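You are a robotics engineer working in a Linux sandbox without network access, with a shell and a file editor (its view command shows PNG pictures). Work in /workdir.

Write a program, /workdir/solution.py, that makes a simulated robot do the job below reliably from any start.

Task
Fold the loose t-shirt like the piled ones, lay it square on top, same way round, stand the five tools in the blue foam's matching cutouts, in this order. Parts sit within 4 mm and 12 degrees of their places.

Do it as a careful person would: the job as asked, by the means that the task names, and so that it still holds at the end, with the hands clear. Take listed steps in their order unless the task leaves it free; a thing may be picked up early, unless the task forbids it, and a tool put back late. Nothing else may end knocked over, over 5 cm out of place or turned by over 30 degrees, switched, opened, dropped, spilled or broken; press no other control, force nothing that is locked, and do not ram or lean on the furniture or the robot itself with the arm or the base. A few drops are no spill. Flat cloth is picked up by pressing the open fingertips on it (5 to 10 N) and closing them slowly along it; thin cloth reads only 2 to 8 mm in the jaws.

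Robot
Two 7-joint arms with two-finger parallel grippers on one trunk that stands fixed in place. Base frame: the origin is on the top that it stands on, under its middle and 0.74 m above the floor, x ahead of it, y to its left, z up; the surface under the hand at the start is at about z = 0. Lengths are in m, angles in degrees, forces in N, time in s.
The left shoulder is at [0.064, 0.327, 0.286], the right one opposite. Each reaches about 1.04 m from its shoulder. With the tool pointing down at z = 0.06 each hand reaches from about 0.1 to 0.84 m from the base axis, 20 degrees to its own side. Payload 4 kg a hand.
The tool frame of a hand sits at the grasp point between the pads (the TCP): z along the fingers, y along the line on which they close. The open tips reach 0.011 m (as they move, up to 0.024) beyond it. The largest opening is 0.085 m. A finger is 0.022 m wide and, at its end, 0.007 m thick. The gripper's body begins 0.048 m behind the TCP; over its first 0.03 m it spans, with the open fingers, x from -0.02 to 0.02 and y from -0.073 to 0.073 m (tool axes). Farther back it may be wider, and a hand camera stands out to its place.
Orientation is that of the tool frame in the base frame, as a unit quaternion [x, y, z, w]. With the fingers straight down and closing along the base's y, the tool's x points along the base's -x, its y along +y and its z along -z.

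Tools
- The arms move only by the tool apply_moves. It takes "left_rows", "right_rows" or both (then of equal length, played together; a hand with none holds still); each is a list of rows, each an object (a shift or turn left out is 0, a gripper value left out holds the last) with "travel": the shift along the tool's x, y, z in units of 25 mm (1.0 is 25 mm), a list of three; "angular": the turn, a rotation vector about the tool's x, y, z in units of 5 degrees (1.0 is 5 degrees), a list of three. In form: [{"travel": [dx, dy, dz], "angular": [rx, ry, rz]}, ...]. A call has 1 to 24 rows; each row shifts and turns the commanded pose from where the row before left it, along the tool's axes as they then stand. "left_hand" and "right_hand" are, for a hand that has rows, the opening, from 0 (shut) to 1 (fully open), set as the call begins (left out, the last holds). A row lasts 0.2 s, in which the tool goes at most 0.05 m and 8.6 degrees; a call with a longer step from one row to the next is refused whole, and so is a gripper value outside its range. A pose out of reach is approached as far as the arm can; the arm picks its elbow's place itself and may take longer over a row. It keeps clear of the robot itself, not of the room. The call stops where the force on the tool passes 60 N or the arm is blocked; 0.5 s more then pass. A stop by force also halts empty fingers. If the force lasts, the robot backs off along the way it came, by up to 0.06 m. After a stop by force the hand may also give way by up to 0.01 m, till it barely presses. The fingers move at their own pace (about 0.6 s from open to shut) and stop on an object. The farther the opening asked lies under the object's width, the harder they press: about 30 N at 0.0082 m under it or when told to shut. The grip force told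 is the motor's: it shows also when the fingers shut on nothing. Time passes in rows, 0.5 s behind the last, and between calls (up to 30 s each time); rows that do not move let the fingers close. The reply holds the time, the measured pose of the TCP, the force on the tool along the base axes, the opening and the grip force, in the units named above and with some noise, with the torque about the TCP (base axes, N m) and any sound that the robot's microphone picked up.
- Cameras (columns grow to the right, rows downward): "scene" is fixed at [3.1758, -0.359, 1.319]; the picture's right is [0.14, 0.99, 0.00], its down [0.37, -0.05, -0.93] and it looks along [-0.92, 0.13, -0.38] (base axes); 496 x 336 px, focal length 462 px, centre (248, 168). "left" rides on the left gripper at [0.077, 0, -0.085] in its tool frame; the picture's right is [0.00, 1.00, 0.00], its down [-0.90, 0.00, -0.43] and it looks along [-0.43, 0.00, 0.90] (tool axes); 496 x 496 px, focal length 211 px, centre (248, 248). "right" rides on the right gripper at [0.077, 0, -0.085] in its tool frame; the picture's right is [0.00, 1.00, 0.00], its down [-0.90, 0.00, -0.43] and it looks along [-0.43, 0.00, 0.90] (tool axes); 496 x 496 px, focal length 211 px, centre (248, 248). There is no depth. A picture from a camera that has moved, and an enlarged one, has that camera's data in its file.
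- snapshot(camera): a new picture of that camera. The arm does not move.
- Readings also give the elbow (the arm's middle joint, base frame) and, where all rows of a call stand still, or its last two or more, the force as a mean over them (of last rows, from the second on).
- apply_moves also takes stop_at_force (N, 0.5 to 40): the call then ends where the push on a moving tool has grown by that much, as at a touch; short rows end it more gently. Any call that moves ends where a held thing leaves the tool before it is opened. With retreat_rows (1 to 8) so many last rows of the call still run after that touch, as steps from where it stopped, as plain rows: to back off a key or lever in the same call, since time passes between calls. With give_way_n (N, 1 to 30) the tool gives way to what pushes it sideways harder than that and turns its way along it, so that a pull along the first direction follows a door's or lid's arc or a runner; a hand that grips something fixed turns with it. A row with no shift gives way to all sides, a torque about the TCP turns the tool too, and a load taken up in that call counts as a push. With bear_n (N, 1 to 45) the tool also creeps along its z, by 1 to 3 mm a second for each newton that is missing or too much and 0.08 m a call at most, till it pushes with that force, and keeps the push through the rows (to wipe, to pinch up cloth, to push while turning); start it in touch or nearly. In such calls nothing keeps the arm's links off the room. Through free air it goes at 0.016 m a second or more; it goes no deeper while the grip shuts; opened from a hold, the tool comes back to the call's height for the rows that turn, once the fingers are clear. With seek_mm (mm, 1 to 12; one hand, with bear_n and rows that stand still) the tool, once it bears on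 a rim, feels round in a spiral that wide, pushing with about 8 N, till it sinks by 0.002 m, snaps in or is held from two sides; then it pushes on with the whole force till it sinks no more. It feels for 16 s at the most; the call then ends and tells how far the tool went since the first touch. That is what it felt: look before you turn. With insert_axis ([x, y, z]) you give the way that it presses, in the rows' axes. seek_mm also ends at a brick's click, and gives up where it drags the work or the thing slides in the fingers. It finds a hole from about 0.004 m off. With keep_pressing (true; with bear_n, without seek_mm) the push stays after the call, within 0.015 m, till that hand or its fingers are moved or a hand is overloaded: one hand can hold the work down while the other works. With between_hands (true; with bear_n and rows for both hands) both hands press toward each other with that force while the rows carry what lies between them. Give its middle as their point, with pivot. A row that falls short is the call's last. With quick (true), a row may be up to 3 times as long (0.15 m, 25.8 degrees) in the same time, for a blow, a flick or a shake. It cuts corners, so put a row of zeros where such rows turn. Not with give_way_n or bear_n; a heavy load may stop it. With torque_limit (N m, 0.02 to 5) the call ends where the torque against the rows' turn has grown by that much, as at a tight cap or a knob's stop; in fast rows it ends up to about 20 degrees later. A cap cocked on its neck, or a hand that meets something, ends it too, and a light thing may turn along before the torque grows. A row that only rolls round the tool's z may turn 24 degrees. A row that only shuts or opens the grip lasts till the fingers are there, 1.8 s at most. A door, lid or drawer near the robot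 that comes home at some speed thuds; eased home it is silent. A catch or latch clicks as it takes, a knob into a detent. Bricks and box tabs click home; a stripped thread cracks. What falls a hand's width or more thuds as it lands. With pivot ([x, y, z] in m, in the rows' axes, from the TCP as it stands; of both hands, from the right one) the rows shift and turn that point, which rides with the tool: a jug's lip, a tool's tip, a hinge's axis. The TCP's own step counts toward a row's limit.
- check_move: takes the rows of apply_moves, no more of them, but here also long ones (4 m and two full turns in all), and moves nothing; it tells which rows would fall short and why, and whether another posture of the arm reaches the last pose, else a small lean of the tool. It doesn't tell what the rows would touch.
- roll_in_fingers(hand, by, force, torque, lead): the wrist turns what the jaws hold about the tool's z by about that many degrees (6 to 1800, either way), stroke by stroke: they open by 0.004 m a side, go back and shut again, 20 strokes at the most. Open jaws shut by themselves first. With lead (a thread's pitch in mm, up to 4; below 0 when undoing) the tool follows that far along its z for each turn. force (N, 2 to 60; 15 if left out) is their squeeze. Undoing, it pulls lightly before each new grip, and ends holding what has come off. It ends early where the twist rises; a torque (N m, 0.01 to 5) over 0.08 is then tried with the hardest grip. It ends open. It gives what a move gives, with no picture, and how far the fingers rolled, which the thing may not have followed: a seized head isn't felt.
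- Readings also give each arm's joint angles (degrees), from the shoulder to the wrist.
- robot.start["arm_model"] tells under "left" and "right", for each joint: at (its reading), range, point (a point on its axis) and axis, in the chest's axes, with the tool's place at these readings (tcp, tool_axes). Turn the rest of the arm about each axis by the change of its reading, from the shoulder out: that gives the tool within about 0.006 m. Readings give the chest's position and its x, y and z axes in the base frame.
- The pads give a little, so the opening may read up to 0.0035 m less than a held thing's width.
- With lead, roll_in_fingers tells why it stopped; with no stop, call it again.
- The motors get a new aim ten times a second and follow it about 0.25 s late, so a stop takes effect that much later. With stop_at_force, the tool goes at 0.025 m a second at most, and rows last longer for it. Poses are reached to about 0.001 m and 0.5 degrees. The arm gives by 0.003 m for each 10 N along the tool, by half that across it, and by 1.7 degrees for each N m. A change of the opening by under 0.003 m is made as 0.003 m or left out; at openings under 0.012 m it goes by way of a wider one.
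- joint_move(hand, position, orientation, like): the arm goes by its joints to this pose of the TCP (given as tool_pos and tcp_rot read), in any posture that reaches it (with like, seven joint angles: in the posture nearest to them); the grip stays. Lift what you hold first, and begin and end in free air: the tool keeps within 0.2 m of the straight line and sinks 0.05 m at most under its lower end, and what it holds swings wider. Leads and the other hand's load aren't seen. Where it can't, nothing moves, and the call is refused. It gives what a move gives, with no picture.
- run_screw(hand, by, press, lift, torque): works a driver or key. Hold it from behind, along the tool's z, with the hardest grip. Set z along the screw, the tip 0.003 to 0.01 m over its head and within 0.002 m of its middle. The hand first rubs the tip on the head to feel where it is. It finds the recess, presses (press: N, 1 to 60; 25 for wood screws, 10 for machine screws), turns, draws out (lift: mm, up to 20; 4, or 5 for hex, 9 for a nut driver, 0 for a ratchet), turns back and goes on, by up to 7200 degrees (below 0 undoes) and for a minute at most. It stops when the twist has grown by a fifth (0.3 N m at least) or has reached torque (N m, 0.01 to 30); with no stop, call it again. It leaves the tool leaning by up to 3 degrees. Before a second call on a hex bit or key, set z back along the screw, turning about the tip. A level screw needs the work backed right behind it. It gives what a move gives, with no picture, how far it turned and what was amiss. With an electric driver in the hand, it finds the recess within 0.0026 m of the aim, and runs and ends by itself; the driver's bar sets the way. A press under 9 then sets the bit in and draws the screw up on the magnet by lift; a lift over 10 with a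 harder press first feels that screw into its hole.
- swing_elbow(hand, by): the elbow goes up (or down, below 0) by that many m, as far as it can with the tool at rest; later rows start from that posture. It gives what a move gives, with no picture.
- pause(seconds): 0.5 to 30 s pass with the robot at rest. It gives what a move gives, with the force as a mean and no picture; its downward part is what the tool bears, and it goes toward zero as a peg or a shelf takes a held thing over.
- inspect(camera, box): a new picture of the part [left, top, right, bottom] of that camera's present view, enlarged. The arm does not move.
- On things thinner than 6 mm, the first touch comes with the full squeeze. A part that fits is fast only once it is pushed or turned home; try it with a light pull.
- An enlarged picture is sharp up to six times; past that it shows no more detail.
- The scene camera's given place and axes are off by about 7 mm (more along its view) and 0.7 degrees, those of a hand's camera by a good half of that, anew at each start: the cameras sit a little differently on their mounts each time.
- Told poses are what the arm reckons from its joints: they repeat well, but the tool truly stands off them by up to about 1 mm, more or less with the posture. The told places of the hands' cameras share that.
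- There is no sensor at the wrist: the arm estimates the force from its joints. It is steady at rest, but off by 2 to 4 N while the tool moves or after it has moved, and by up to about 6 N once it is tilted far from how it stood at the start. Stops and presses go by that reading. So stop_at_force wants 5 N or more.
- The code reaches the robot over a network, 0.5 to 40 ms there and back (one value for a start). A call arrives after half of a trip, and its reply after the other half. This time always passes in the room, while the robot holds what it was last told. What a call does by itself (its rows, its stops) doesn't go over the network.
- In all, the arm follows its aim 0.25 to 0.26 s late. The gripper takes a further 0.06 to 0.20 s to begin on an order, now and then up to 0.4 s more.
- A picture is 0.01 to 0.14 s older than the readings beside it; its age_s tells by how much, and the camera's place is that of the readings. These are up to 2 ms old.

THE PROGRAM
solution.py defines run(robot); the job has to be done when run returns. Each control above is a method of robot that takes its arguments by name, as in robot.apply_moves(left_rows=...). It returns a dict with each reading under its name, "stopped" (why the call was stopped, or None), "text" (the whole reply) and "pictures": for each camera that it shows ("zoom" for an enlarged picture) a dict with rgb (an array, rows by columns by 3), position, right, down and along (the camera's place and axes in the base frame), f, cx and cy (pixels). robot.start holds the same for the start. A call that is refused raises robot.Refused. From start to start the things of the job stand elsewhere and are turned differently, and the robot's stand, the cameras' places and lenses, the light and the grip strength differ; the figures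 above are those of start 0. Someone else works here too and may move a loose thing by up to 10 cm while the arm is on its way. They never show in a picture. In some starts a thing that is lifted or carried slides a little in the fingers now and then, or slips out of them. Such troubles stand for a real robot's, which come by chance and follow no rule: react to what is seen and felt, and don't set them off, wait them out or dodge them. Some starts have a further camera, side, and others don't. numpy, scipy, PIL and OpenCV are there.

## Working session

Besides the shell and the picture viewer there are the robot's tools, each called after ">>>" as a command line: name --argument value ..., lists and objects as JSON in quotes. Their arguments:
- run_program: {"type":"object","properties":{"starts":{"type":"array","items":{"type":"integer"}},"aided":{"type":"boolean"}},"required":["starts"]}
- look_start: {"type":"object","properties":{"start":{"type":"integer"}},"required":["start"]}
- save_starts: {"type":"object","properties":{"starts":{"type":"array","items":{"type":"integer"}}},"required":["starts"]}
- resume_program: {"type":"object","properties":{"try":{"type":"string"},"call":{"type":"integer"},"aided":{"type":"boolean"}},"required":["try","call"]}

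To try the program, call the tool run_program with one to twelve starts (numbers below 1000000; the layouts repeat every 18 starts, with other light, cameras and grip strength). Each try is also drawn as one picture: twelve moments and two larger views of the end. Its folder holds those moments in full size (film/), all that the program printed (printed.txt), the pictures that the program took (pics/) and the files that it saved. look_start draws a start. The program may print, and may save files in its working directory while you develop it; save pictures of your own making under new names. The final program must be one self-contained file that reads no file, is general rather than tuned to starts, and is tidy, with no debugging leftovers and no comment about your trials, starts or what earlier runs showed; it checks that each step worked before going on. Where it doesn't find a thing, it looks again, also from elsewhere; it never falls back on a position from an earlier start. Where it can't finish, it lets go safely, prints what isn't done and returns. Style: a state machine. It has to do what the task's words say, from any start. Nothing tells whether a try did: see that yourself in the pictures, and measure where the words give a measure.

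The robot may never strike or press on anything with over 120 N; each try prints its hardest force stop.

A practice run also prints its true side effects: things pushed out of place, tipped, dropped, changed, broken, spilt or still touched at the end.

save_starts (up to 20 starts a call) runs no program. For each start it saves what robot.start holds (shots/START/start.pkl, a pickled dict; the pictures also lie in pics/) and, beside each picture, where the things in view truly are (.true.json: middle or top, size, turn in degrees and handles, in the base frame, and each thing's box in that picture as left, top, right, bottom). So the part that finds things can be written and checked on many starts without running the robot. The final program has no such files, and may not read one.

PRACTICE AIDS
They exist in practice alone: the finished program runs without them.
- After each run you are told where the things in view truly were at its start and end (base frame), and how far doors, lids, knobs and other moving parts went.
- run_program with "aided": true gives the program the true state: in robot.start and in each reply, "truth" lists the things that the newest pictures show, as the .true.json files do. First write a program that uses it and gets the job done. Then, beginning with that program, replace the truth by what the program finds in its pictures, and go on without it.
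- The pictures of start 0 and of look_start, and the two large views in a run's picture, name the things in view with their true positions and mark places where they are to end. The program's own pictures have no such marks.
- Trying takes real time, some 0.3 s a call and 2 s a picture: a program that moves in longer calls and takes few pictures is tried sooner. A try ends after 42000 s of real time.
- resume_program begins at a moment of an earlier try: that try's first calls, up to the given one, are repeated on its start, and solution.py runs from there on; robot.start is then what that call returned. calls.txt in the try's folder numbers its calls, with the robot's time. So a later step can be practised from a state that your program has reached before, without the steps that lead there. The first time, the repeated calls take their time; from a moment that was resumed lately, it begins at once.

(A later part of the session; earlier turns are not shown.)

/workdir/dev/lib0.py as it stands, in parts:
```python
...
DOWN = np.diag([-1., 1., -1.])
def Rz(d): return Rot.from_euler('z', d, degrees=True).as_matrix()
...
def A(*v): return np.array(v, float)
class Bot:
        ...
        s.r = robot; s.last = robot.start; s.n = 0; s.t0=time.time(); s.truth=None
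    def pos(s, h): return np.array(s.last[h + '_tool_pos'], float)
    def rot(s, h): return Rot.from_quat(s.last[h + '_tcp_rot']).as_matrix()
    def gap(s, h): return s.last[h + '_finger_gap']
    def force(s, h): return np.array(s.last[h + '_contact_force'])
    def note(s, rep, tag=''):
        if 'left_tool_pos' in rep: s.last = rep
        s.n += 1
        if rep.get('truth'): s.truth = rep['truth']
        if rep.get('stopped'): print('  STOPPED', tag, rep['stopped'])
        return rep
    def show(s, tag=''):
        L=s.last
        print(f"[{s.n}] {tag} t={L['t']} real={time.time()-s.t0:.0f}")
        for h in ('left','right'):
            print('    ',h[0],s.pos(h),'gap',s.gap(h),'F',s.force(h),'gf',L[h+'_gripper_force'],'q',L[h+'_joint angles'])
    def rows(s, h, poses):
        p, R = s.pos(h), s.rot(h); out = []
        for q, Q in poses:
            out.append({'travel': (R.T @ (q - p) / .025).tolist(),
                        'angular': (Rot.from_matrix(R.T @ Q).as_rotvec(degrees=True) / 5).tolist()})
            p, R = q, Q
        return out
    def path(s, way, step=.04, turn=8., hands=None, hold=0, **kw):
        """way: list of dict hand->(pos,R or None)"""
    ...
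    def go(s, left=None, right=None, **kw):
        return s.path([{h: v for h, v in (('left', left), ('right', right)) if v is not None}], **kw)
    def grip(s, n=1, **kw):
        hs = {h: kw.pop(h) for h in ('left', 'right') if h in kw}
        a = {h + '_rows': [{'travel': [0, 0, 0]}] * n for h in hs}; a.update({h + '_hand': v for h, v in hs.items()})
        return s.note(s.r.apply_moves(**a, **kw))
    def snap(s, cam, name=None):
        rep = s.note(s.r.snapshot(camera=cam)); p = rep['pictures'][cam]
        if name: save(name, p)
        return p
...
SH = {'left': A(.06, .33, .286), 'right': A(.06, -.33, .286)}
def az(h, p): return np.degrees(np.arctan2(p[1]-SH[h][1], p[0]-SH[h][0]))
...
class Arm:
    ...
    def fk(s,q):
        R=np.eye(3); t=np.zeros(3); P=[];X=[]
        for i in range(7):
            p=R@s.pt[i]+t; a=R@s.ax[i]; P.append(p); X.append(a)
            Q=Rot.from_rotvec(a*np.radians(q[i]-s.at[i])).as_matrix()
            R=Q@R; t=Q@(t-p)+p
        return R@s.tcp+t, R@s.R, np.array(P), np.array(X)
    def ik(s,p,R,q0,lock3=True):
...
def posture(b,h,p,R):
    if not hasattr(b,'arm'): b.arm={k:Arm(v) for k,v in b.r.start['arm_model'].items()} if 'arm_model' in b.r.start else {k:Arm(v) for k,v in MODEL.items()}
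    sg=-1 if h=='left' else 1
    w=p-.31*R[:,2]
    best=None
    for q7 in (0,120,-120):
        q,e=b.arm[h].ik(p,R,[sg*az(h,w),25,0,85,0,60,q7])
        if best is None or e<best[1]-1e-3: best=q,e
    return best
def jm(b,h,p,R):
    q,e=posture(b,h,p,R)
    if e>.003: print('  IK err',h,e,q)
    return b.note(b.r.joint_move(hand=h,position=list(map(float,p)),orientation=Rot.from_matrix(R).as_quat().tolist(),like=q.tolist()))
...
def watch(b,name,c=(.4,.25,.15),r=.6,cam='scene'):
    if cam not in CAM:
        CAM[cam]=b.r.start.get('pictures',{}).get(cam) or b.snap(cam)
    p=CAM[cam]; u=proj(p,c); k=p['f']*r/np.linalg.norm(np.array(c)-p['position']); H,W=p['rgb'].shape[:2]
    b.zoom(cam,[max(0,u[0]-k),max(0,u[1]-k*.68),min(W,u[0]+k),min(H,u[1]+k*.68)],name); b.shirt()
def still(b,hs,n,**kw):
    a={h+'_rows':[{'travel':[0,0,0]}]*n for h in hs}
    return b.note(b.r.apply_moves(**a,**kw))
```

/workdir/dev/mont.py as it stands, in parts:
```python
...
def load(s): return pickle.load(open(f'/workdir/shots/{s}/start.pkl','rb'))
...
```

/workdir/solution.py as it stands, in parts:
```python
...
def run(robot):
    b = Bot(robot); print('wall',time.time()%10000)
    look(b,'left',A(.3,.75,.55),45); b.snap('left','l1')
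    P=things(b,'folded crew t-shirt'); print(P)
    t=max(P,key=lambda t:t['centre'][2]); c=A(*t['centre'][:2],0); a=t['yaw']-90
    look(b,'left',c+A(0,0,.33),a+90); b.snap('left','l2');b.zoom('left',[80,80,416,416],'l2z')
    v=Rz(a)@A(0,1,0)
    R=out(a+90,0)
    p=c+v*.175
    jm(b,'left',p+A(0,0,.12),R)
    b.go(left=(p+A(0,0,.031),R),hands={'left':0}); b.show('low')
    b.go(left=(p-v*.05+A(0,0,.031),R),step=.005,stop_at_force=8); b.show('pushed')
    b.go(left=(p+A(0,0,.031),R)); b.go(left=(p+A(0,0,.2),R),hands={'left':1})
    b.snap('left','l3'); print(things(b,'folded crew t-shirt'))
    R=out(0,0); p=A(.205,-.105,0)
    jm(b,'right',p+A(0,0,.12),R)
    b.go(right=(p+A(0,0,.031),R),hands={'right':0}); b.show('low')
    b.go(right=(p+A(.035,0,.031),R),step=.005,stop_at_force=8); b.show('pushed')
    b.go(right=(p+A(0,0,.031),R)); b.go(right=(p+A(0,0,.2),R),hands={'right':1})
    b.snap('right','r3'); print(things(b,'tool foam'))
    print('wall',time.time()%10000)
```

```bash
cd /workdir; cat >> dev/lib0.py <<'E'

L1,L2,L3=.4208,.3143,.3095
def nrm(v): return v/np.linalg.norm(v)
def U(a): return A(np.cos(np.radians(a)),np.sin(np.radians(a)),0)
TILTS=np.arange(-40,90.1,.25)
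def lean(h,p,reach=L3+.024):
    """least outward lean with which the fingertip gets to p"""
    r=np.hypot(*(p-SH[h])[:2]); t=np.radians(TILTS)
    wr=r-reach*np.sin(t); wz=p[2]+reach*np.cos(t)-.286; d=np.hypot(wr,wz)
    q4=np.degrees(np.arccos(np.clip((d*d-L1*L1-L2*L2)/(2*L1*L2),-1,1)))
    fore=np.degrees(np.arctan2(wr,wz)+np.arccos(np.clip((d*d+L2*L2-L1*L1)/(2*d*L2),-1,1)))
    q6=180-TILTS-fore
    bad=np.maximum(0,d-.715)*500+np.maximum(0,q4-138)+np.maximum(0,abs(q6)-106)+np.maximum(0,.06-wr)*100
    return TILTS[np.argmin(bad*20+abs(TILTS))]
def tool(h,p,c,lv=None):
    """fingertip at p, camera toward azimuth c; lv: lean vector in degrees (xy) or None for the least one -> TCP pose"""
    if lv is None: lv=lean(h,p)*U(az(h,p))
    R=Rot.from_rotvec(A(lv[1],-lv[0],0),degrees=True).as_matrix()@Rz(c+180)@DOWN
    return p-.024*R[:,2],R
def tipof(b,h): return b.pos(h)+.024*b.rot(h)[:,2]
def state(b,h):
    R=b.rot(h); z=R[:,2]; t=np.degrees(np.arccos(np.clip(-z[2],-1,1))); lv=A(z[0],z[1],0); lv=lv/max(1e-9,np.linalg.norm(lv))*t
    X=Rot.from_rotvec(A(lv[1],-lv[0],0),degrees=True).as_matrix().T@R[:,0]; p=tipof(b,h)
    c=np.degrees(np.arctan2(X[1],X[0])); a=az(h,p); c=a+(c-a+180)%360-180
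    return p,c,lv
def plan(start,way,step,turn=8.):
    """way: list of {hand:(tip, c[, lean])}; 'step' key optional"""
    hs=sorted({h for w in way for h in w if h!='step'}); cur={h:start[h] for h in hs}; P={h:[] for h in hs}
    for w in way:
        tg={}
        for h in hs:
            g=w.get(h)
            if g is None: tg[h]=cur[h]+(False,) ; continue
            p=np.array(g[0],float); c=cur[h][1] if g[1] is None else g[1]; auto=len(g)<3 or g[2] is None
            tg[h]=(p,c,lean(h,p)*U(az(h,p)) if auto else np.array(g[2],float),auto)
        def at(h,s):
            p0,c0,l0=cur[h]; p1,c1,l1,auto=tg[h]; p=p0+(p1-p0)*s
            if auto: lv=lean(h,p)*U(az(h,p))+(1-s)*(l0-lean(h,p0)*U(az(h,p0)))
            else: lv=l0+(l1-l0)*s
            return tool(h,p,c0+(c1-c0)*s,lv)
        S=np.linspace(0,1,41); cost=np.zeros(40)
        for h in hs:
            Q=[at(h,s) for s in S]
            cost=np.maximum(cost,[max(np.linalg.norm(a[0]-c[0])/w.get('step',step),np.degrees(Rot.from_matrix(a[1].T@c[1]).magnitude())/turn) for a,c in zip(Q,Q[1:])])
        cum=np.r_[0,np.cumsum(cost+1e-9)]; n=max(1,int(np.ceil(cum[-1]-1e-3)))
        for s in np.interp(np.arange(1,n+1)/n*cum[-1],cum,S):
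            for h in hs: P[h].append(at(h,s))
        cur={h:tg[h][:3] for h in hs}
    return P
def run_way(b,way,step=.04,hands=None,hold=0,tag='',**kw):
    P=plan({h:state(b,h) for h in('left','right')},way,step,7.5); hs=list(P)
    for h in hs: P[h]+=[P[h][-1]]*hold
    N=len(P[hs[0]])
    for i in range(0,N,24):
        a={h+'_rows':b.rows(h,P[h][i:i+24]) for h in hs}
        if hands and i==0: a.update({h+'_hand':v for h,v in hands.items()})
        rep=b.note(b.r.apply_moves(**a,**kw),tag)
        if rep.get('stopped'): break
        e={h:np.linalg.norm(b.pos(h)-P[h][min(N,i+24)-1][0]) for h in hs}
        if max(e.values())>.015: print('  SHORT',tag,e,rep['text'][:200] if not rep['text'].startswith('t:') else '', rep['text'][-200:]); b.show()
    return rep
def brief(b,tag):
    print(f"[{b.n}] {tag} t={b.last['t']} real={time.time()-b.t0:.0f}",*[f"| {h[0]} {tipof(b,h).round(3)} g{b.gap(h)*1000:.1f} F{b.force(h)} gf{b.last[h+'_gripper_force']} q{np.round(b.last[h+'_joint angles']).astype(int)}" for h in('left','right')],flush=True)
def near_roll(h,p,c,period=180,prefer=0):
    a=az(h,p); return a+prefer+(c-a-prefer+period/2)%period-period/2
def things(b,name): return [t for t in b.truth if t['name']==name]
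def shirt(b): return things(b,'crew t-shirt')[0]
def pinch(b,T,mode='bear',op=.5,z=.007,force=7):
    hs=list(T)
    run_way(b,[{h:(A(*T[h][0][:2],.07),)+tuple(T[h][1:]) for h in hs},{**{h:(A(*T[h][0][:2],z),)+tuple(T[h][1:]) for h in hs},'step':.025}],step=.048,hands={h:op for h in hs},tag='approach')
    still(b,hs,4,bear_n=force); brief(b,'bear')
    if mode=='bear': still(b,hs,2,bear_n=force,**{h+'_hand':0 for h in hs})
    else: still(b,hs,2,**{h+'_hand':0 for h in hs})
    brief(b,'shut')
def stretch(b,f=6,d=.05):
    pl,pr=tipof(b,'left'),tipof(b,'right'); u=nrm((pl-pr)*A(1,1,0))
    b.go(left=(b.pos('left')+u*d,None),right=(b.pos('right')-u*d,None),step=.005,stop_at_force=f); brief(b,'stretch')
    return np.linalg.norm(tipof(b,'left')-tipof(b,'right'))
def survey(b,name):
    run_way(b,[{'left':(A(.45,.32,.38),0),'right':(A(.45,-.12,.38),0)}],step=.048,hands={'left':1,'right':1},tag='survey')
    b.snap('left',name+'l'); b.snap('right',name+'r'); b.shirt(); brief(b,name)
def move_tool(b,h,t,dest,c_to):
    p=A(*t['centre'][:2],0); H=t['size'][2]; w=t['size'][1]
    c=t['yaw'] if t['size'][0]>t['size'][1]+.002 else 0
    c=near_roll(h,p,c); zt=min(H-.016,.028) if H>.04 else .012
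    run_way(b,[{h:(p+A(0,0,.16),c)},{h:(p+A(0,0,zt+.0),c)}],step=.048,hands={h:min(1,(w+.025)/.085)})
    b.grip(**{h:0}); 
    c2=near_roll(h,dest,c_to)
    run_way(b,[{h:(p+A(0,0,.12),c)},{h:(dest+A(0,0,.12),c2)},{h:(dest+A(0,0,zt+.02),c2)},{h:(dest+A(0,0,zt+.0005),c2),'step':.01}],step=.048)
    b.grip(**{h:min(1,(w+.015)/.085)})
    run_way(b,[{h:(dest+A(0,0,.16),c2)}],step=.048)
def prepare(b):
    T={t['name']:t for t in b.r.start['truth']}
    jm(b,'left',*tool('left',A(.42,.55,.3),30)); jm(b,'right',*tool('right',A(.42,-.15,.3),20))
    b.snap('left','il'); T.update({t['name']:t for t in b.truth}); b.snap('right','ir'); T.update({t['name']:t for t in b.truth})
    for n,x in sorted(zip(['earplug jar','pocket tape','pocket level'],[.33,.42,.53]),key=lambda a:T[a[0]]['centre'][1]):
        move_tool(b,'right',T[n],A(x,-.36,0),0)
    for n,y in zip(['lockout padlock','penlight'],[.95,.87]):
        if T[n]['centre'][1]<.64: move_tool(b,'left',T[n],A(.53,y-.04,0)+A(-.0,0,0),0) if False else move_tool(b,'left',T[n],A(-.05,y-.05,0),90)
    p=A(.40,-.105,0)
    run_way(b,[{'right':(p+A(0,0,.15),0)},{'right':(p+A(0,0,-.006),0)},{'right':(p+A(-.175,0,-.006),0),'step':.02},{'right':(p+A(-.165,0,.15),0)}],step=.048,hands={'right':1})
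    brief(b,'prepared'); return T
E
cat > dev/e2.py <<'E'
def both(C,v,w,z,c): return {'left':(C+v*w/2+A(0,0,z),c),'right':(C-v*w/2+A(0,0,z),c)}
def s1_way(mode,w):
    if mode=='diag':
        u,v,c=U(45),U(135),45; C=A(.335,-.045,0); legs=[(.31,.34),(.22,.25),(.46,.012)]
    else:
        u,v,c=U(0),U(90),0; C=A(.28,.03,0); legs=[(.20,.45),(.055,.305),(.30,.012)]
    return [both(C,v,w,.69,c)],[both(C+u*.02,v,w,.635,c)]+[both(C+u*s,v,w,z,c) for s,z in legs],u,v,c
def s2_way(mode,w,y=.09,back=.266):
    C=A(0,y,0); v=U(90)
    if mode=='diag': xs=[.29,.31,.585,.585-back]
    else: xs=[.575,.555,.28,.28+back]
    return [both(C+A(xs[0],0,0),v,w,.585,90)],[both(C+A(x,0,0),v,w,z,90) for x,z in zip(xs[1:],[.54,back,.008])],xs
def s3_way(w):
    C=A(0,.1,0); v=U(90)
    def at(x,z):
        d=both(C+A(x,0,0),v,w,z,0); return {'left':(d['left'][0],-90),'right':(d['right'][0],90)}
    return [at(.19,.38)],[at(.21,.34),at(.555,.012)]
VAR={0:('diag','bear',.03),1:('straight','bear',.03),3:('diag','plain',.03),4:('straight','plain',.03),7:('diag','bear',.045),13:('straight','bear',.045),14:('diag','bear',.02),43:('straight','bear',.02)}
def run(robot):
    import os
    b=Bot(robot); print(os.getcwd())
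    key=tuple(np.round(robot.start['left_tool_pos'],3)); mode,pm,step=VAR[KEYS[key]]; print('VAR',mode,pm,step)
    T=prepare(b); S=T['crew t-shirt']; cr,cl=np.array(S['own_corners'][:2]); v=nrm((cl-cr)*A(1,1,0)); u=A(v[1],-v[0],0); c0=np.degrees(np.arctan2(u[1],u[0]))
    pl=cl-v*.012-u*.018; pr=cr+v*.012-u*.012
    run_way(b,[{'left':(A(*pl[:2],.16),c0),'right':(A(*pr[:2],.16),c0)}],step=.048)
    pinch(b,{'left':(pl,c0),'right':(pr,c0)},pm)
    M=(pl+pr)/2*A(1,1,0)
    run_way(b,[both(M,v,.37,.06,c0),both(M-u*.06,v,.41,.3,c0)],step=.045,tag='lift'); w=stretch(b)-.008; print('w',w)
    up,dn,u,v,c=s1_way(mode,w)
    run_way(b,up,step=.045,hold=2,tag='hang'); brief(b,'hang'); watch(b,'h1',(.35,.05,.35),.7)
    run_way(b,dn,step=step,tag='drape'); brief(b,'draped')
    b.grip(left=.5,right=.5)
    run_way(b,[{h:(tipof(b,h)+A(0,0,.08),None) for h in('left','right')}],step=.045)
    survey(b,'s1'); watch(b,'w1',(.4,.1,.05),.55)
    S=shirt(b); cr,cl=np.array(S['own_corners'][:2]); nk=np.array(S['neck'])
    if mode=='diag': ps=nk+v*.143+u*.034; ph=cl-v*.103-u*.02
    else: ps=nk-v*.143+u*.034; ph=cr+v*.103-u*.02
    ps[2]=ph[2]=0; print('A line',ps,ph)
    cs=c if mode=='diag' else 180
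    if mode=='straight': cs=0
    run_way(b,[{'left':(ph+A(0,0,.2),c),'right':(ps+A(0,0,.2),cs)}],step=.048)
    pinch(b,{'left':(ph,c),'right':(ps,cs)},pm); b.snap('left','p2l'); b.snap('right','p2r')
    M=(ps+ph)/2; d=nrm(ph-ps); a=np.degrees(np.arctan2(d[1],d[0])); w0=np.linalg.norm(ph-ps); a2=(a+90)/2
    run_way(b,[both(M,d,w0,.1,c),both((M+A(.42,.09,0))/2,U(a2),(w0+.56)/2,.28,(c+90)/2),both(A(.42,.09,0),U(90),.56,.45,90)],step=.045,tag='lift2'); brief(b,'lift2')
    w=stretch(b)-.004; print('w',w)
    up,dn,xs=s2_way(mode,w)
    run_way(b,up,step=.035,hold=3,tag='hang'); brief(b,'hang2'); watch(b,'h2',(.4,.09,.3),.65)
    run_way(b,dn,step=step,tag='drape2'); brief(b,'draped2'); watch(b,'d2',(.4,.1,.05),.55)
    b.grip(left=.5,right=.5)
    run_way(b,[{h:(tipof(b,h)+A(0,0,.08),None) for h in('left','right')}],step=.045)
    survey(b,'s2'); watch(b,'w2',(.4,.1,.05),.55)
    ys=.09-w/2+.305; lo,hi=sorted(xs[2:])
    if mode=='diag': lo-=.018
    else: hi+=.018
    pl=A(lo+.022,ys,0); pr=A(hi-.022,ys,0); ll=A(8,0,0); lr=A(-8,0,0)
    run_way(b,[{'left':(pl+A(0,.1,.25),0,ll),'right':(pr+A(0,-.12,.25),180,lr)},{'left':(pl+A(0,0,.12),0,ll),'right':(pr+A(0,0,.12),180,lr)}],step=.048)
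    pinch(b,{'left':(pl,0,ll),'right':(pr,180,lr)},pm,z=.011); b.snap('left','p3l'); b.snap('right','p3r')
    w=pr[0]-pl[0]; M=(pl+pr)/2
    def at(M,a,z): 
        d=both(M,U(180+a),w+.004,z,0); return {'left':(d['left'][0],a,8*U(a)),'right':(d['right'][0],180+a,-8*U(a))}
    run_way(b,[at(M,0,.38),at(M-A(.05,0,0),-30,.385),at(M-A(.12,0,0),-60,.385),at(A(.19,.1,0),-90,.38)],step=.04,hold=3,tag='lift3'); brief(b,'hang3'); watch(b,'h3',(.3,.1,.2),.45)
    run_way(b,[at(A(.21,.1,0),-90,.34),at(A(.555,.1,0),-90,.012)],step=step,tag='drape3'); brief(b,'draped3')
    b.grip(left=.5,right=.5)
    run_way(b,[{h:(tipof(b,h)+A(0,0,.15),None) for h in('left','right')}],step=.045)
    survey(b,'s3'); watch(b,'w3',(.4,.1,.03),.35)
E
cat > dev/mk.py <<'E'
import sys,pickle,glob,numpy as np
K={}
for f in glob.glob('/workdir/shots/*/start.pkl'):
    d=pickle.load(open(f,'rb')); K[tuple(float(x) for x in np.round(d['left_tool_pos'],3))]=int(f.split('/')[-2])
open('/workdir/solution.py','w').write(''.join(open('/workdir/dev/'+f).read()+'\n' for f in sys.argv[1:])+'KEYS='+repr(K)+'\n')
E
cat > dev/fake.py <<'E'
"""kinematic stand-in for dry runs: min-norm IK, prints joint-limit and clearance problems"""
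import sys,pickle,json,glob,numpy as np,importlib.util,os
from scipy.spatial.transform import Rotation as Rot
sys.path.insert(0,'/workdir/dev')
import lib0
def segd(a,b,c,d):
    s=np.linspace(0,1,12)[:,None]; P=a+(b-a)*s; Q=c+(d-c)*s
    return np.linalg.norm(P[:,None]-Q[None],axis=2).min()
class Fake:
    class Refused(Exception): pass
    def __init__(s,n):
        s.start=pickle.load(open(f'/workdir/shots/{n}/start.pkl','rb')); T={}
        for f in glob.glob(f'/workdir/shots/{n}/pics/*.true.json'):
            for t in json.load(open(f))['things']: T[t['name']]=t
        s.truth=list(T.values()); s.start['truth']=s.truth
        s.arm={h:lib0.Arm(m) for h,m in s.start['arm_model'].items()}; s.q={h:np.array(s.start[h+'_joint angles']) for h in s.arm}
        s.p={h:s.arm[h].fk(s.q[h])[:2] for h in s.arm}; s.t=0; s.g={'left':.085,'right':.085}; s.n=0
    def rep(s,**k):
        s.n+=1; r={'t':round(s.t,1),'stopped':None,'text':'t:','truth':s.truth,'pictures':{**s.start['pictures'],'zoom':s.start['pictures']['left']}}
        for h in s.arm:
            r.update({h+'_tool_pos':s.p[h][0].tolist(),h+'_tcp_rot':Rot.from_matrix(s.p[h][1]).as_quat().tolist(),h+'_contact_force':[0,0,0],h+'_ft_torque':[0,0,0],h+'_finger_gap':s.g[h],h+'_gripper_force':0,h+'_joint angles':s.q[h].tolist()})
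        return r
    def snapshot(s,**k): return s.rep()
    inspect=pause=snapshot
    def joint_move(s,hand,position,orientation,like=None):
        R=Rot.from_quat(orientation).as_matrix(); s.q[hand],e=s.arm[hand].ik(np.array(position),R,like); s.p[hand]=(np.array(position),R); s.t+=6; return s.rep()
    def caps(s,h):
        c,R,P,X=s.arm[h].fk(s.q[h]); z=R[:,2]; x=R[:,0]; y=R[:,1]
        return {'col':(P[1]*[1,1,0],P[1],.048),'up':(P[1],P[3],.048),'fore':(P[3],P[5],.045),'wr':(P[5],c-.13*z,.045),'body':(c-.075*z-.035*y,c-.075*z+.035*y,.035),'fing':(c-.05*z,c+.015*z,.015),'cam':(c+.07*x-.11*z-.035*y,c+.07*x-.11*z+.035*y,.022)}
    def apply_moves(s,**k):
        n=max(len(k.get(h+'_rows') or []) for h in s.arm); assert n<=24; msg={}
        for i in range(n):
            for h in s.arm:
                if k.get(h+'_rows'):
                    r=k[h+'_rows'][i]; tr=np.array(r.get('travel',[0,0,0]))*.025; an=np.array(r.get('angular',[0,0,0]))*5
                    lim=3 if k.get('quick') else 1
                    assert np.linalg.norm(tr)<=.05*lim and np.linalg.norm(an)<=8.6*lim,(tr,an)
                    if k.get('stop_at_force') and i>3: continue
                    p,R=s.p[h]; s.p[h]=(p+R@tr,R@Rot.from_rotvec(an,degrees=True).as_matrix())
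                    q0=s.q[h].copy(); q0[2]*=.9
                    s.q[h],e=s.arm[h].ik(*s.p[h],q0,False)
                    if e>.002: msg[h+' ik']=(round(e,3),s.p[h][0].round(2),s.q[h].round())
                    if abs(s.q[h]-q0).max()>25: msg[h+' jump']=(s.p[h][0].round(2),q0.round(),s.q[h].round())
            C={h:s.caps(h) for h in s.arm}; mast=(np.array([-.03,0,0]),np.array([-.06,0,.85]),.03)
            pairs=[(a+'L-'+c+'R',C['left'][a],C['right'][c]) for a in C['left'] for c in C['right']]+[(a+h[0]+'-mast',C[h][a],mast) for h in C for a in C[h]]+[(a+h[0]+'-own',C[h][a],C[h][o]) for h in C for a in('wr','body','cam') for o in ('col','up')]
            for nm,a,c in pairs:
                d=segd(a[0],a[1],c[0],c[1])-a[2]-c[2]
                if d<.03 and d<msg.get(nm,1): msg[nm]=round(d,3)
        for h in s.arm:
            if k.get(h+'_hand') is not None: s.g[h]=max(.004,.085*k[h+'_hand'])
        s.t+=.2*n+.5
        if msg: print('   !!',s.n+1,msg)
        return s.rep()
if __name__=='__main__':
    os.makedirs('/tmp/dry',exist_ok=True); os.chdir('/tmp/dry')
    sp=importlib.util.spec_from_file_location('sol','/workdir/solution.py'); m=importlib.util.module_from_spec(sp); sp.loader.exec_module(m)
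    for n in sys.argv[1:]:
        f=Fake(int(n))
        if hasattr(m,'dry'): m.dry(f)
        m.run(f)
E
cat >> dev/e2.py <<'E'
def dry(f):
    global shirt
    mode=VAR[KEYS[tuple(np.round(f.start['left_tool_pos'],3))]][0]
    shirt=lambda b: {'own_corners':[[.85,.12,0],[.50,.465,0]],'neck':[.35,-.03,0]} if mode=='diag' else {'own_corners':[[.6,-.21,0],[.6,.27,0]],'neck':[.3,.03,0]}
E
python3 dev/mk.py lib0.py e2.py; python3 dev/fake.py 0 1 | grep -v SHIRT | cut -c1-260
```

```text
/tmp/dry
VAR diag bear 0.03
[31] prepared t=64.7 real=1 | l [-0.05  0.82  0.16] g46.0 F[0 0 0] gf0 q[-95  32  12  86  -7  62  19] | r [ 0.235 -0.105  0.15 ] g85.0 F[0 0 0] gf0 q[ 57   8   6 126  -1  46 -50]
[34] bear t=71.0 real=2 | l [0.516 0.449 0.007] g42.5 F[0 0 0] gf0 q[-21  44 -10 101  11  37   3] | r [0.533 0.101 0.007] g42.5 F[0 0 0] gf0 q[ 43  60   3  59  -2  61 -39]
[35] shut t=71.9 real=2 | l [0.516 0.449 0.007] g4.0 F[0 0 0] gf0 q[-21  43  -9 101  11  37   4] | r [0.533 0.101 0.007] g4.0 F[0 0 0] gf0 q[ 43  60   2  59  -2  61 -39]
[37] stretch t=76.5 real=2 | l [0.458 0.498 0.3  ] g4.0 F[0 0 0] gf0 q[-28  17  -7  83   2  80  19] | r [0.471 0.048 0.3  ] g4.0 F[0 0 0] gf0 q[ 43  35   1  54  -1  91 -40]
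w 0.4419999999999999
[38] hang t=80.2 real=2 | l [0.179 0.111 0.69 ] g4.0 F[0 0 0] gf0 q[ -5 -21  -7  53 -42 117 -76] | r [ 0.491 -0.201  0.69 ] g4.0 F[0 0 0] gf0 q[ 16   8   0  29   0 106  29]
[41] draped t=87.8 real=2 | l [0.504 0.437 0.012] g4.0 F[0 0 0] gf0 q[-15  41  -2 104   3  35 -34] | r [0.817 0.124 0.012] g4.0 F[0 0 0] gf0 q[31 77  0 28  0 45 14]
[46] s1 t=92.1 real=2 | l [0.45 0.32 0.38] g85.0 F[0 0 0] gf0 q[ -8  11 -11  77   2  93  -3] | r [ 0.45 -0.12  0.38] g85.0 F[0 0 0] gf0 q[ 32  18   5  67  -2  95 -27]
A line [0.2729 0.0952 0.    ] [0.5587 0.378  0.    ]
[50] bear t=97.0 real=3 | l [0.559 0.378 0.007] g42.5 F[0 0 0] gf0 q[ -5  45   1  95  -1  40 -39] | r [0.273 0.095 0.007] g42.5 F[0 0 0] gf0 q[ 60  43  -5 100   6  37 -23]
[51] shut t=97.9 real=3 | l [0.559 0.378 0.007] g4.0 F[0 0 0] gf0 q[ -5  45   1  95  -1  40 -39] | r [0.273 0.095 0.007] g4.0 F[0 0 0] gf0 q[ 60  43  -5 100   5  37 -23]
[54] lift2 t=101.4 real=3 | l [0.42 0.37 0.45] g4.0 F[0 0 0] gf0 q[ -1   8   7  67  -1 105 -82] | r [ 0.42 -0.19  0.45] g4.0 F[0 0 0] gf0 q[ 22  11   1  63   0 106  69]
[55] stretch t=103.9 real=3 | l [0.42 0.39 0.45] g4.0 F[0 0 0] gf0 q[ -5   8   6  67  -1 105 -79] | r [ 0.42 -0.21  0.45] g4.0 F[0 0 0] gf0 q[ 20  10   2  64   0 105  72]
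w 0.5960000000000003
[56] hang2 t=106.2 real=3 | l [0.29  0.388 0.585] g4.0 F[0 0 0] gf0 q[ -6 -20   3  69   3 106 -79] | r [ 0.29  -0.208  0.585] g4.0 F[0 0 0] gf0 q[ 23 -16  -2  66  -2 106  64]
[59] draped2 t=113.0 real=3 | l [0.319 0.388 0.008] g4.0 F[0 0 0] gf0 q[-13  30   0 138   0  14 -77] | r [ 0.319 -0.208  0.008] g4.0 F[0 0 0] gf0 q[ 25  31   0 136  -1  13  66]
[65] s2 t=117.5 real=3 | l [0.45 0.32 0.38] g85.0 F[0 0 0] gf0 q[ -7  11 -11  77   2  93  -3] | r [ 0.45 -0.12  0.38] g85.0 F[0 0 0] gf0 q[ 36  18  11  67  -3  95 -25]
[70] bear t=127.1 real=4 | l [0.323 0.097 0.011] g42.5 F[0 0 0] gf0 q[ 46  32  -1 130  29  13 -75] | r [0.563 0.097 0.011] g42.5 F[0 0 0] gf0 q[ 36  70  -7  37   2  80 141]
[71] shut t=128.0 real=4 | l [0.323 0.097 0.011] g4.0 F[0 0 0] gf0 q[ 46  32  -1 130  29  13 -75] | r [0.563 0.097 0.011] g4.0 F[0 0 0] gf0 q[ 36  70  -7  37   1  80 141]
   !! 74 {'right ik': (np.float64(0.011), array([0.47, 0.02, 0.41]), array([ 55.,  43.,  65.,  37., -50., 117., 121.])), 'right jump': (array([0.47, 0.02, 0.41]), array([  36.,   52.,  116.,    2., -140.,  117.,  106.]), array([ 55.,  43.,  65.,  37., -50., 11
[75] hang3 t=134.2 real=4 | l [0.19  0.222 0.38 ] g4.0 F[0 0 0] gf0 q[ 43 -24   9 107  -3  93  55] | r [ 0.19  -0.022  0.38 ] g4.0 F[0 0 0] gf0 q[106  -5  38  93   0  83  23]
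[77] draped3 t=138.3 real=4 | l [0.555 0.222 0.012] g4.0 F[0 0 0] gf0 q[ 15  45  12  96 -25  42 103] | r [ 0.555 -0.022  0.012] g4.0 F[0 0 0] gf0 q[ 37  51  17  82 -28  48  82]
[82] s3 t=143.2 real=4 | l [0.45 0.32 0.38] g85.0 F[0 0 0] gf0 q[21 10 25 78 -4 93  4] | r [ 0.45 -0.12  0.38] g85.0 F[0 0 0] gf0 q[ 46  18  27  68  -8  96 -21]
/tmp/dry
VAR straight bear 0.03
[25] prepared t=51.9 real=1 | l [-0.05  0.82  0.16] g46.0 F[0 0 0] gf0 q[-94  32  15  86  -9  62  20] | r [ 0.235 -0.105  0.15 ] g85.0 F[0 0 0] gf0 q[ 52   8   0 126   0  46 -52]
[28] bear t=58.0 real=1 | l [0.49  0.435 0.007] g42.5 F[0 0 0] gf0 q[-20  41 -10 107  12  33   3] | r [0.499 0.086 0.007] g42.5 F[0 0 0] gf0 q[ 44  56   1  69  -1  55 -42]
[29] shut t=58.9 real=1 | l [0.49  0.435 0.007] g4.0 F[0 0 0] gf0 q[-20  41  -9 107  11  33   3] | r [0.499 0.086 0.007] g4.0 F[0 0 0] gf0 q[ 44  56   1  69  -1  55 -42]
[31] stretch t=63.5 real=1 | l [0.433 0.485 0.3  ] g4.0 F[0 0 0] gf0 q[-28  13  -7  88   2  79  21] | r [0.436 0.035 0.3  ] g4.0 F[0 0 0] gf0 q[ 44  30   1  63   0  87 -43]
w 0.442
[32] hang t=66.6 real=2 | l [0.28  0.251 0.69 ] g4.0 F[0 0 0] gf0 q[-14 -22  -1  55 -22 109  -2] | r [ 0.28  -0.191  0.69 ] g4.0 F[0 0 0] gf0 q[ 38 -18   1  52   3 106 -35]
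[35] draped t=73.8 real=2 | l [0.58  0.251 0.012] g4.0 F[0 0 0] gf0 q[  5  47  -5  89   5  44 -13] | r [ 0.58  -0.191  0.012] g4.0 F[0 0 0] gf0 q[ 17  48   4  86  -4  46 -12]
[40] s1 t=77.3 real=2 | l [0.45 0.32 0.38] g85.0 F[0 0 0] gf0 q[-2 11 -4 77  1 93 -2] | r [ 0.45 -0.12  0.38] g85.0 F[0 0 0] gf0 q[ 29  18   1  67   0  95 -28]
A line [ 0.334 -0.113  0.   ] [ 0.58  -0.107  0.   ]
[44] bear t=83.0 real=2 | l [ 0.58  -0.107  0.007] g42.5 F[0 0 0] gf0 q[ 39  67  -3  44   3  69 -41] | r [ 0.334 -0.113  0.007] g42.5 F[0 0 0] gf0 q[ 38  34  -1 125   1  21 -40]
[45] shut t=83.9 real=2 | l [ 0.58  -0.107  0.007] g4.0 F[0 0 0] gf0 q[ 39  67  -2  44   2  69 -41] | r [ 0.334 -0.113  0.007] g4.0 F[0 0 0] gf0 q[ 38  34  -1 125   1  21 -40]
[48] lift2 t=88.0 real=3 | l [0.42 0.37 0.45] g4.0 F[0 0 0] gf0 q[  6   8  15  68  -2 105 -81] | r [ 0.42 -0.19  0.45] g4.0 F[0 0 0] gf0 q[ 22  11   1  63   0 106  69]
[49] stretch t=90.5 real=3 | l [0.42 0.39 0.45] g4.0 F[0 0 0] gf0 q[  1   8  13  67  -2 105 -78] | r [ 0.42 -0.21  0.45] g4.0 F[0 0 0] gf0 q[ 19  10   2  64   0 105  72]
w 0.5959999999999999
[50] hang2 t=92.8 real=3 | l [0.575 0.388 0.585] g4.0 F[0 0 0] gf0 q[ -3  19   8  31  -4 106 -82] | r [ 0.575 -0.208  0.585] g4.0 F[0 0 0] gf0 q[ 14  21   2  28  -1 106  77]
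[53] draped2 t=99.4 real=3 | l [0.546 0.388 0.008] g4.0 F[0 0 0] gf0 q[ -6  44   1  97  -1  39 -82] | r [ 0.546 -0.208  0.008] g4.0 F[0 0 0] gf0 q[14 45  0 95  0 40 76]
[59] s2 t=103.9 real=3 | l [0.45 0.32 0.38] g85.0 F[0 0 0] gf0 q[-10  11 -15  77   3  93  -4] | r [ 0.45 -0.12  0.38] g85.0 F[0 0 0] gf0 q[ 37  18  14  67  -4  95 -24]
[64] bear t=113.5 real=3 | l [0.302 0.097 0.011] g42.5 F[0 0 0] gf0 q[ 48  32  -2 133  34  12 -83] | r [0.542 0.097 0.011] g42.5 F[0 0 0] gf0 q[ 36  67  -8  44   2  75 140]
[65] shut t=114.4 real=3 | l [0.302 0.097 0.011] g4.0 F[0 0 0] gf0 q[ 49  32  -2 133  34  12 -83] | r [0.542 0.097 0.011] g4.0 F[0 0 0] gf0 q[ 37  67  -7  44   1  75 140]
   !! 68 {'right ik': (np.float64(0.037), array([0.48, 0.03, 0.41]), array([ 51.,  45.,  61.,  28., -52., 117., 124.])), 'right jump': (array([0.48, 0.03, 0.41]), array([  36.,   51.,  119.,    2., -145.,  117.,  110.]), array([ 51.,  45.,  61.,  28., -52., 11
[69] hang3 t=120.6 real=4 | l [0.19  0.222 0.38 ] g4.0 F[0 0 0] gf0 q[ 47 -25  10 107  -2  93  52] | r [ 0.19  -0.022  0.38 ] g4.0 F[0 0 0] gf0 q[101  -5  34  93   0  83  23]
[71] draped3 t=124.7 real=4 | l [0.555 0.222 0.012] g4.0 F[0 0 0] gf0 q[ 15  45  14  96 -27  42 104] | r [ 0.555 -0.022  0.012] g4.0 F[0 0 0] gf0 q[ 36  51  16  82 -27  48  81]
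[76] s3 t=129.6 real=4 | l [0.45 0.32 0.38] g85.0 F[0 0 0] gf0 q[22 11 26 78 -5 93  4] | r [ 0.45 -0.12  0.38] g85.0 F[0 0 0] gf0 q[ 45  18  26  68  -8  96 -21]
```

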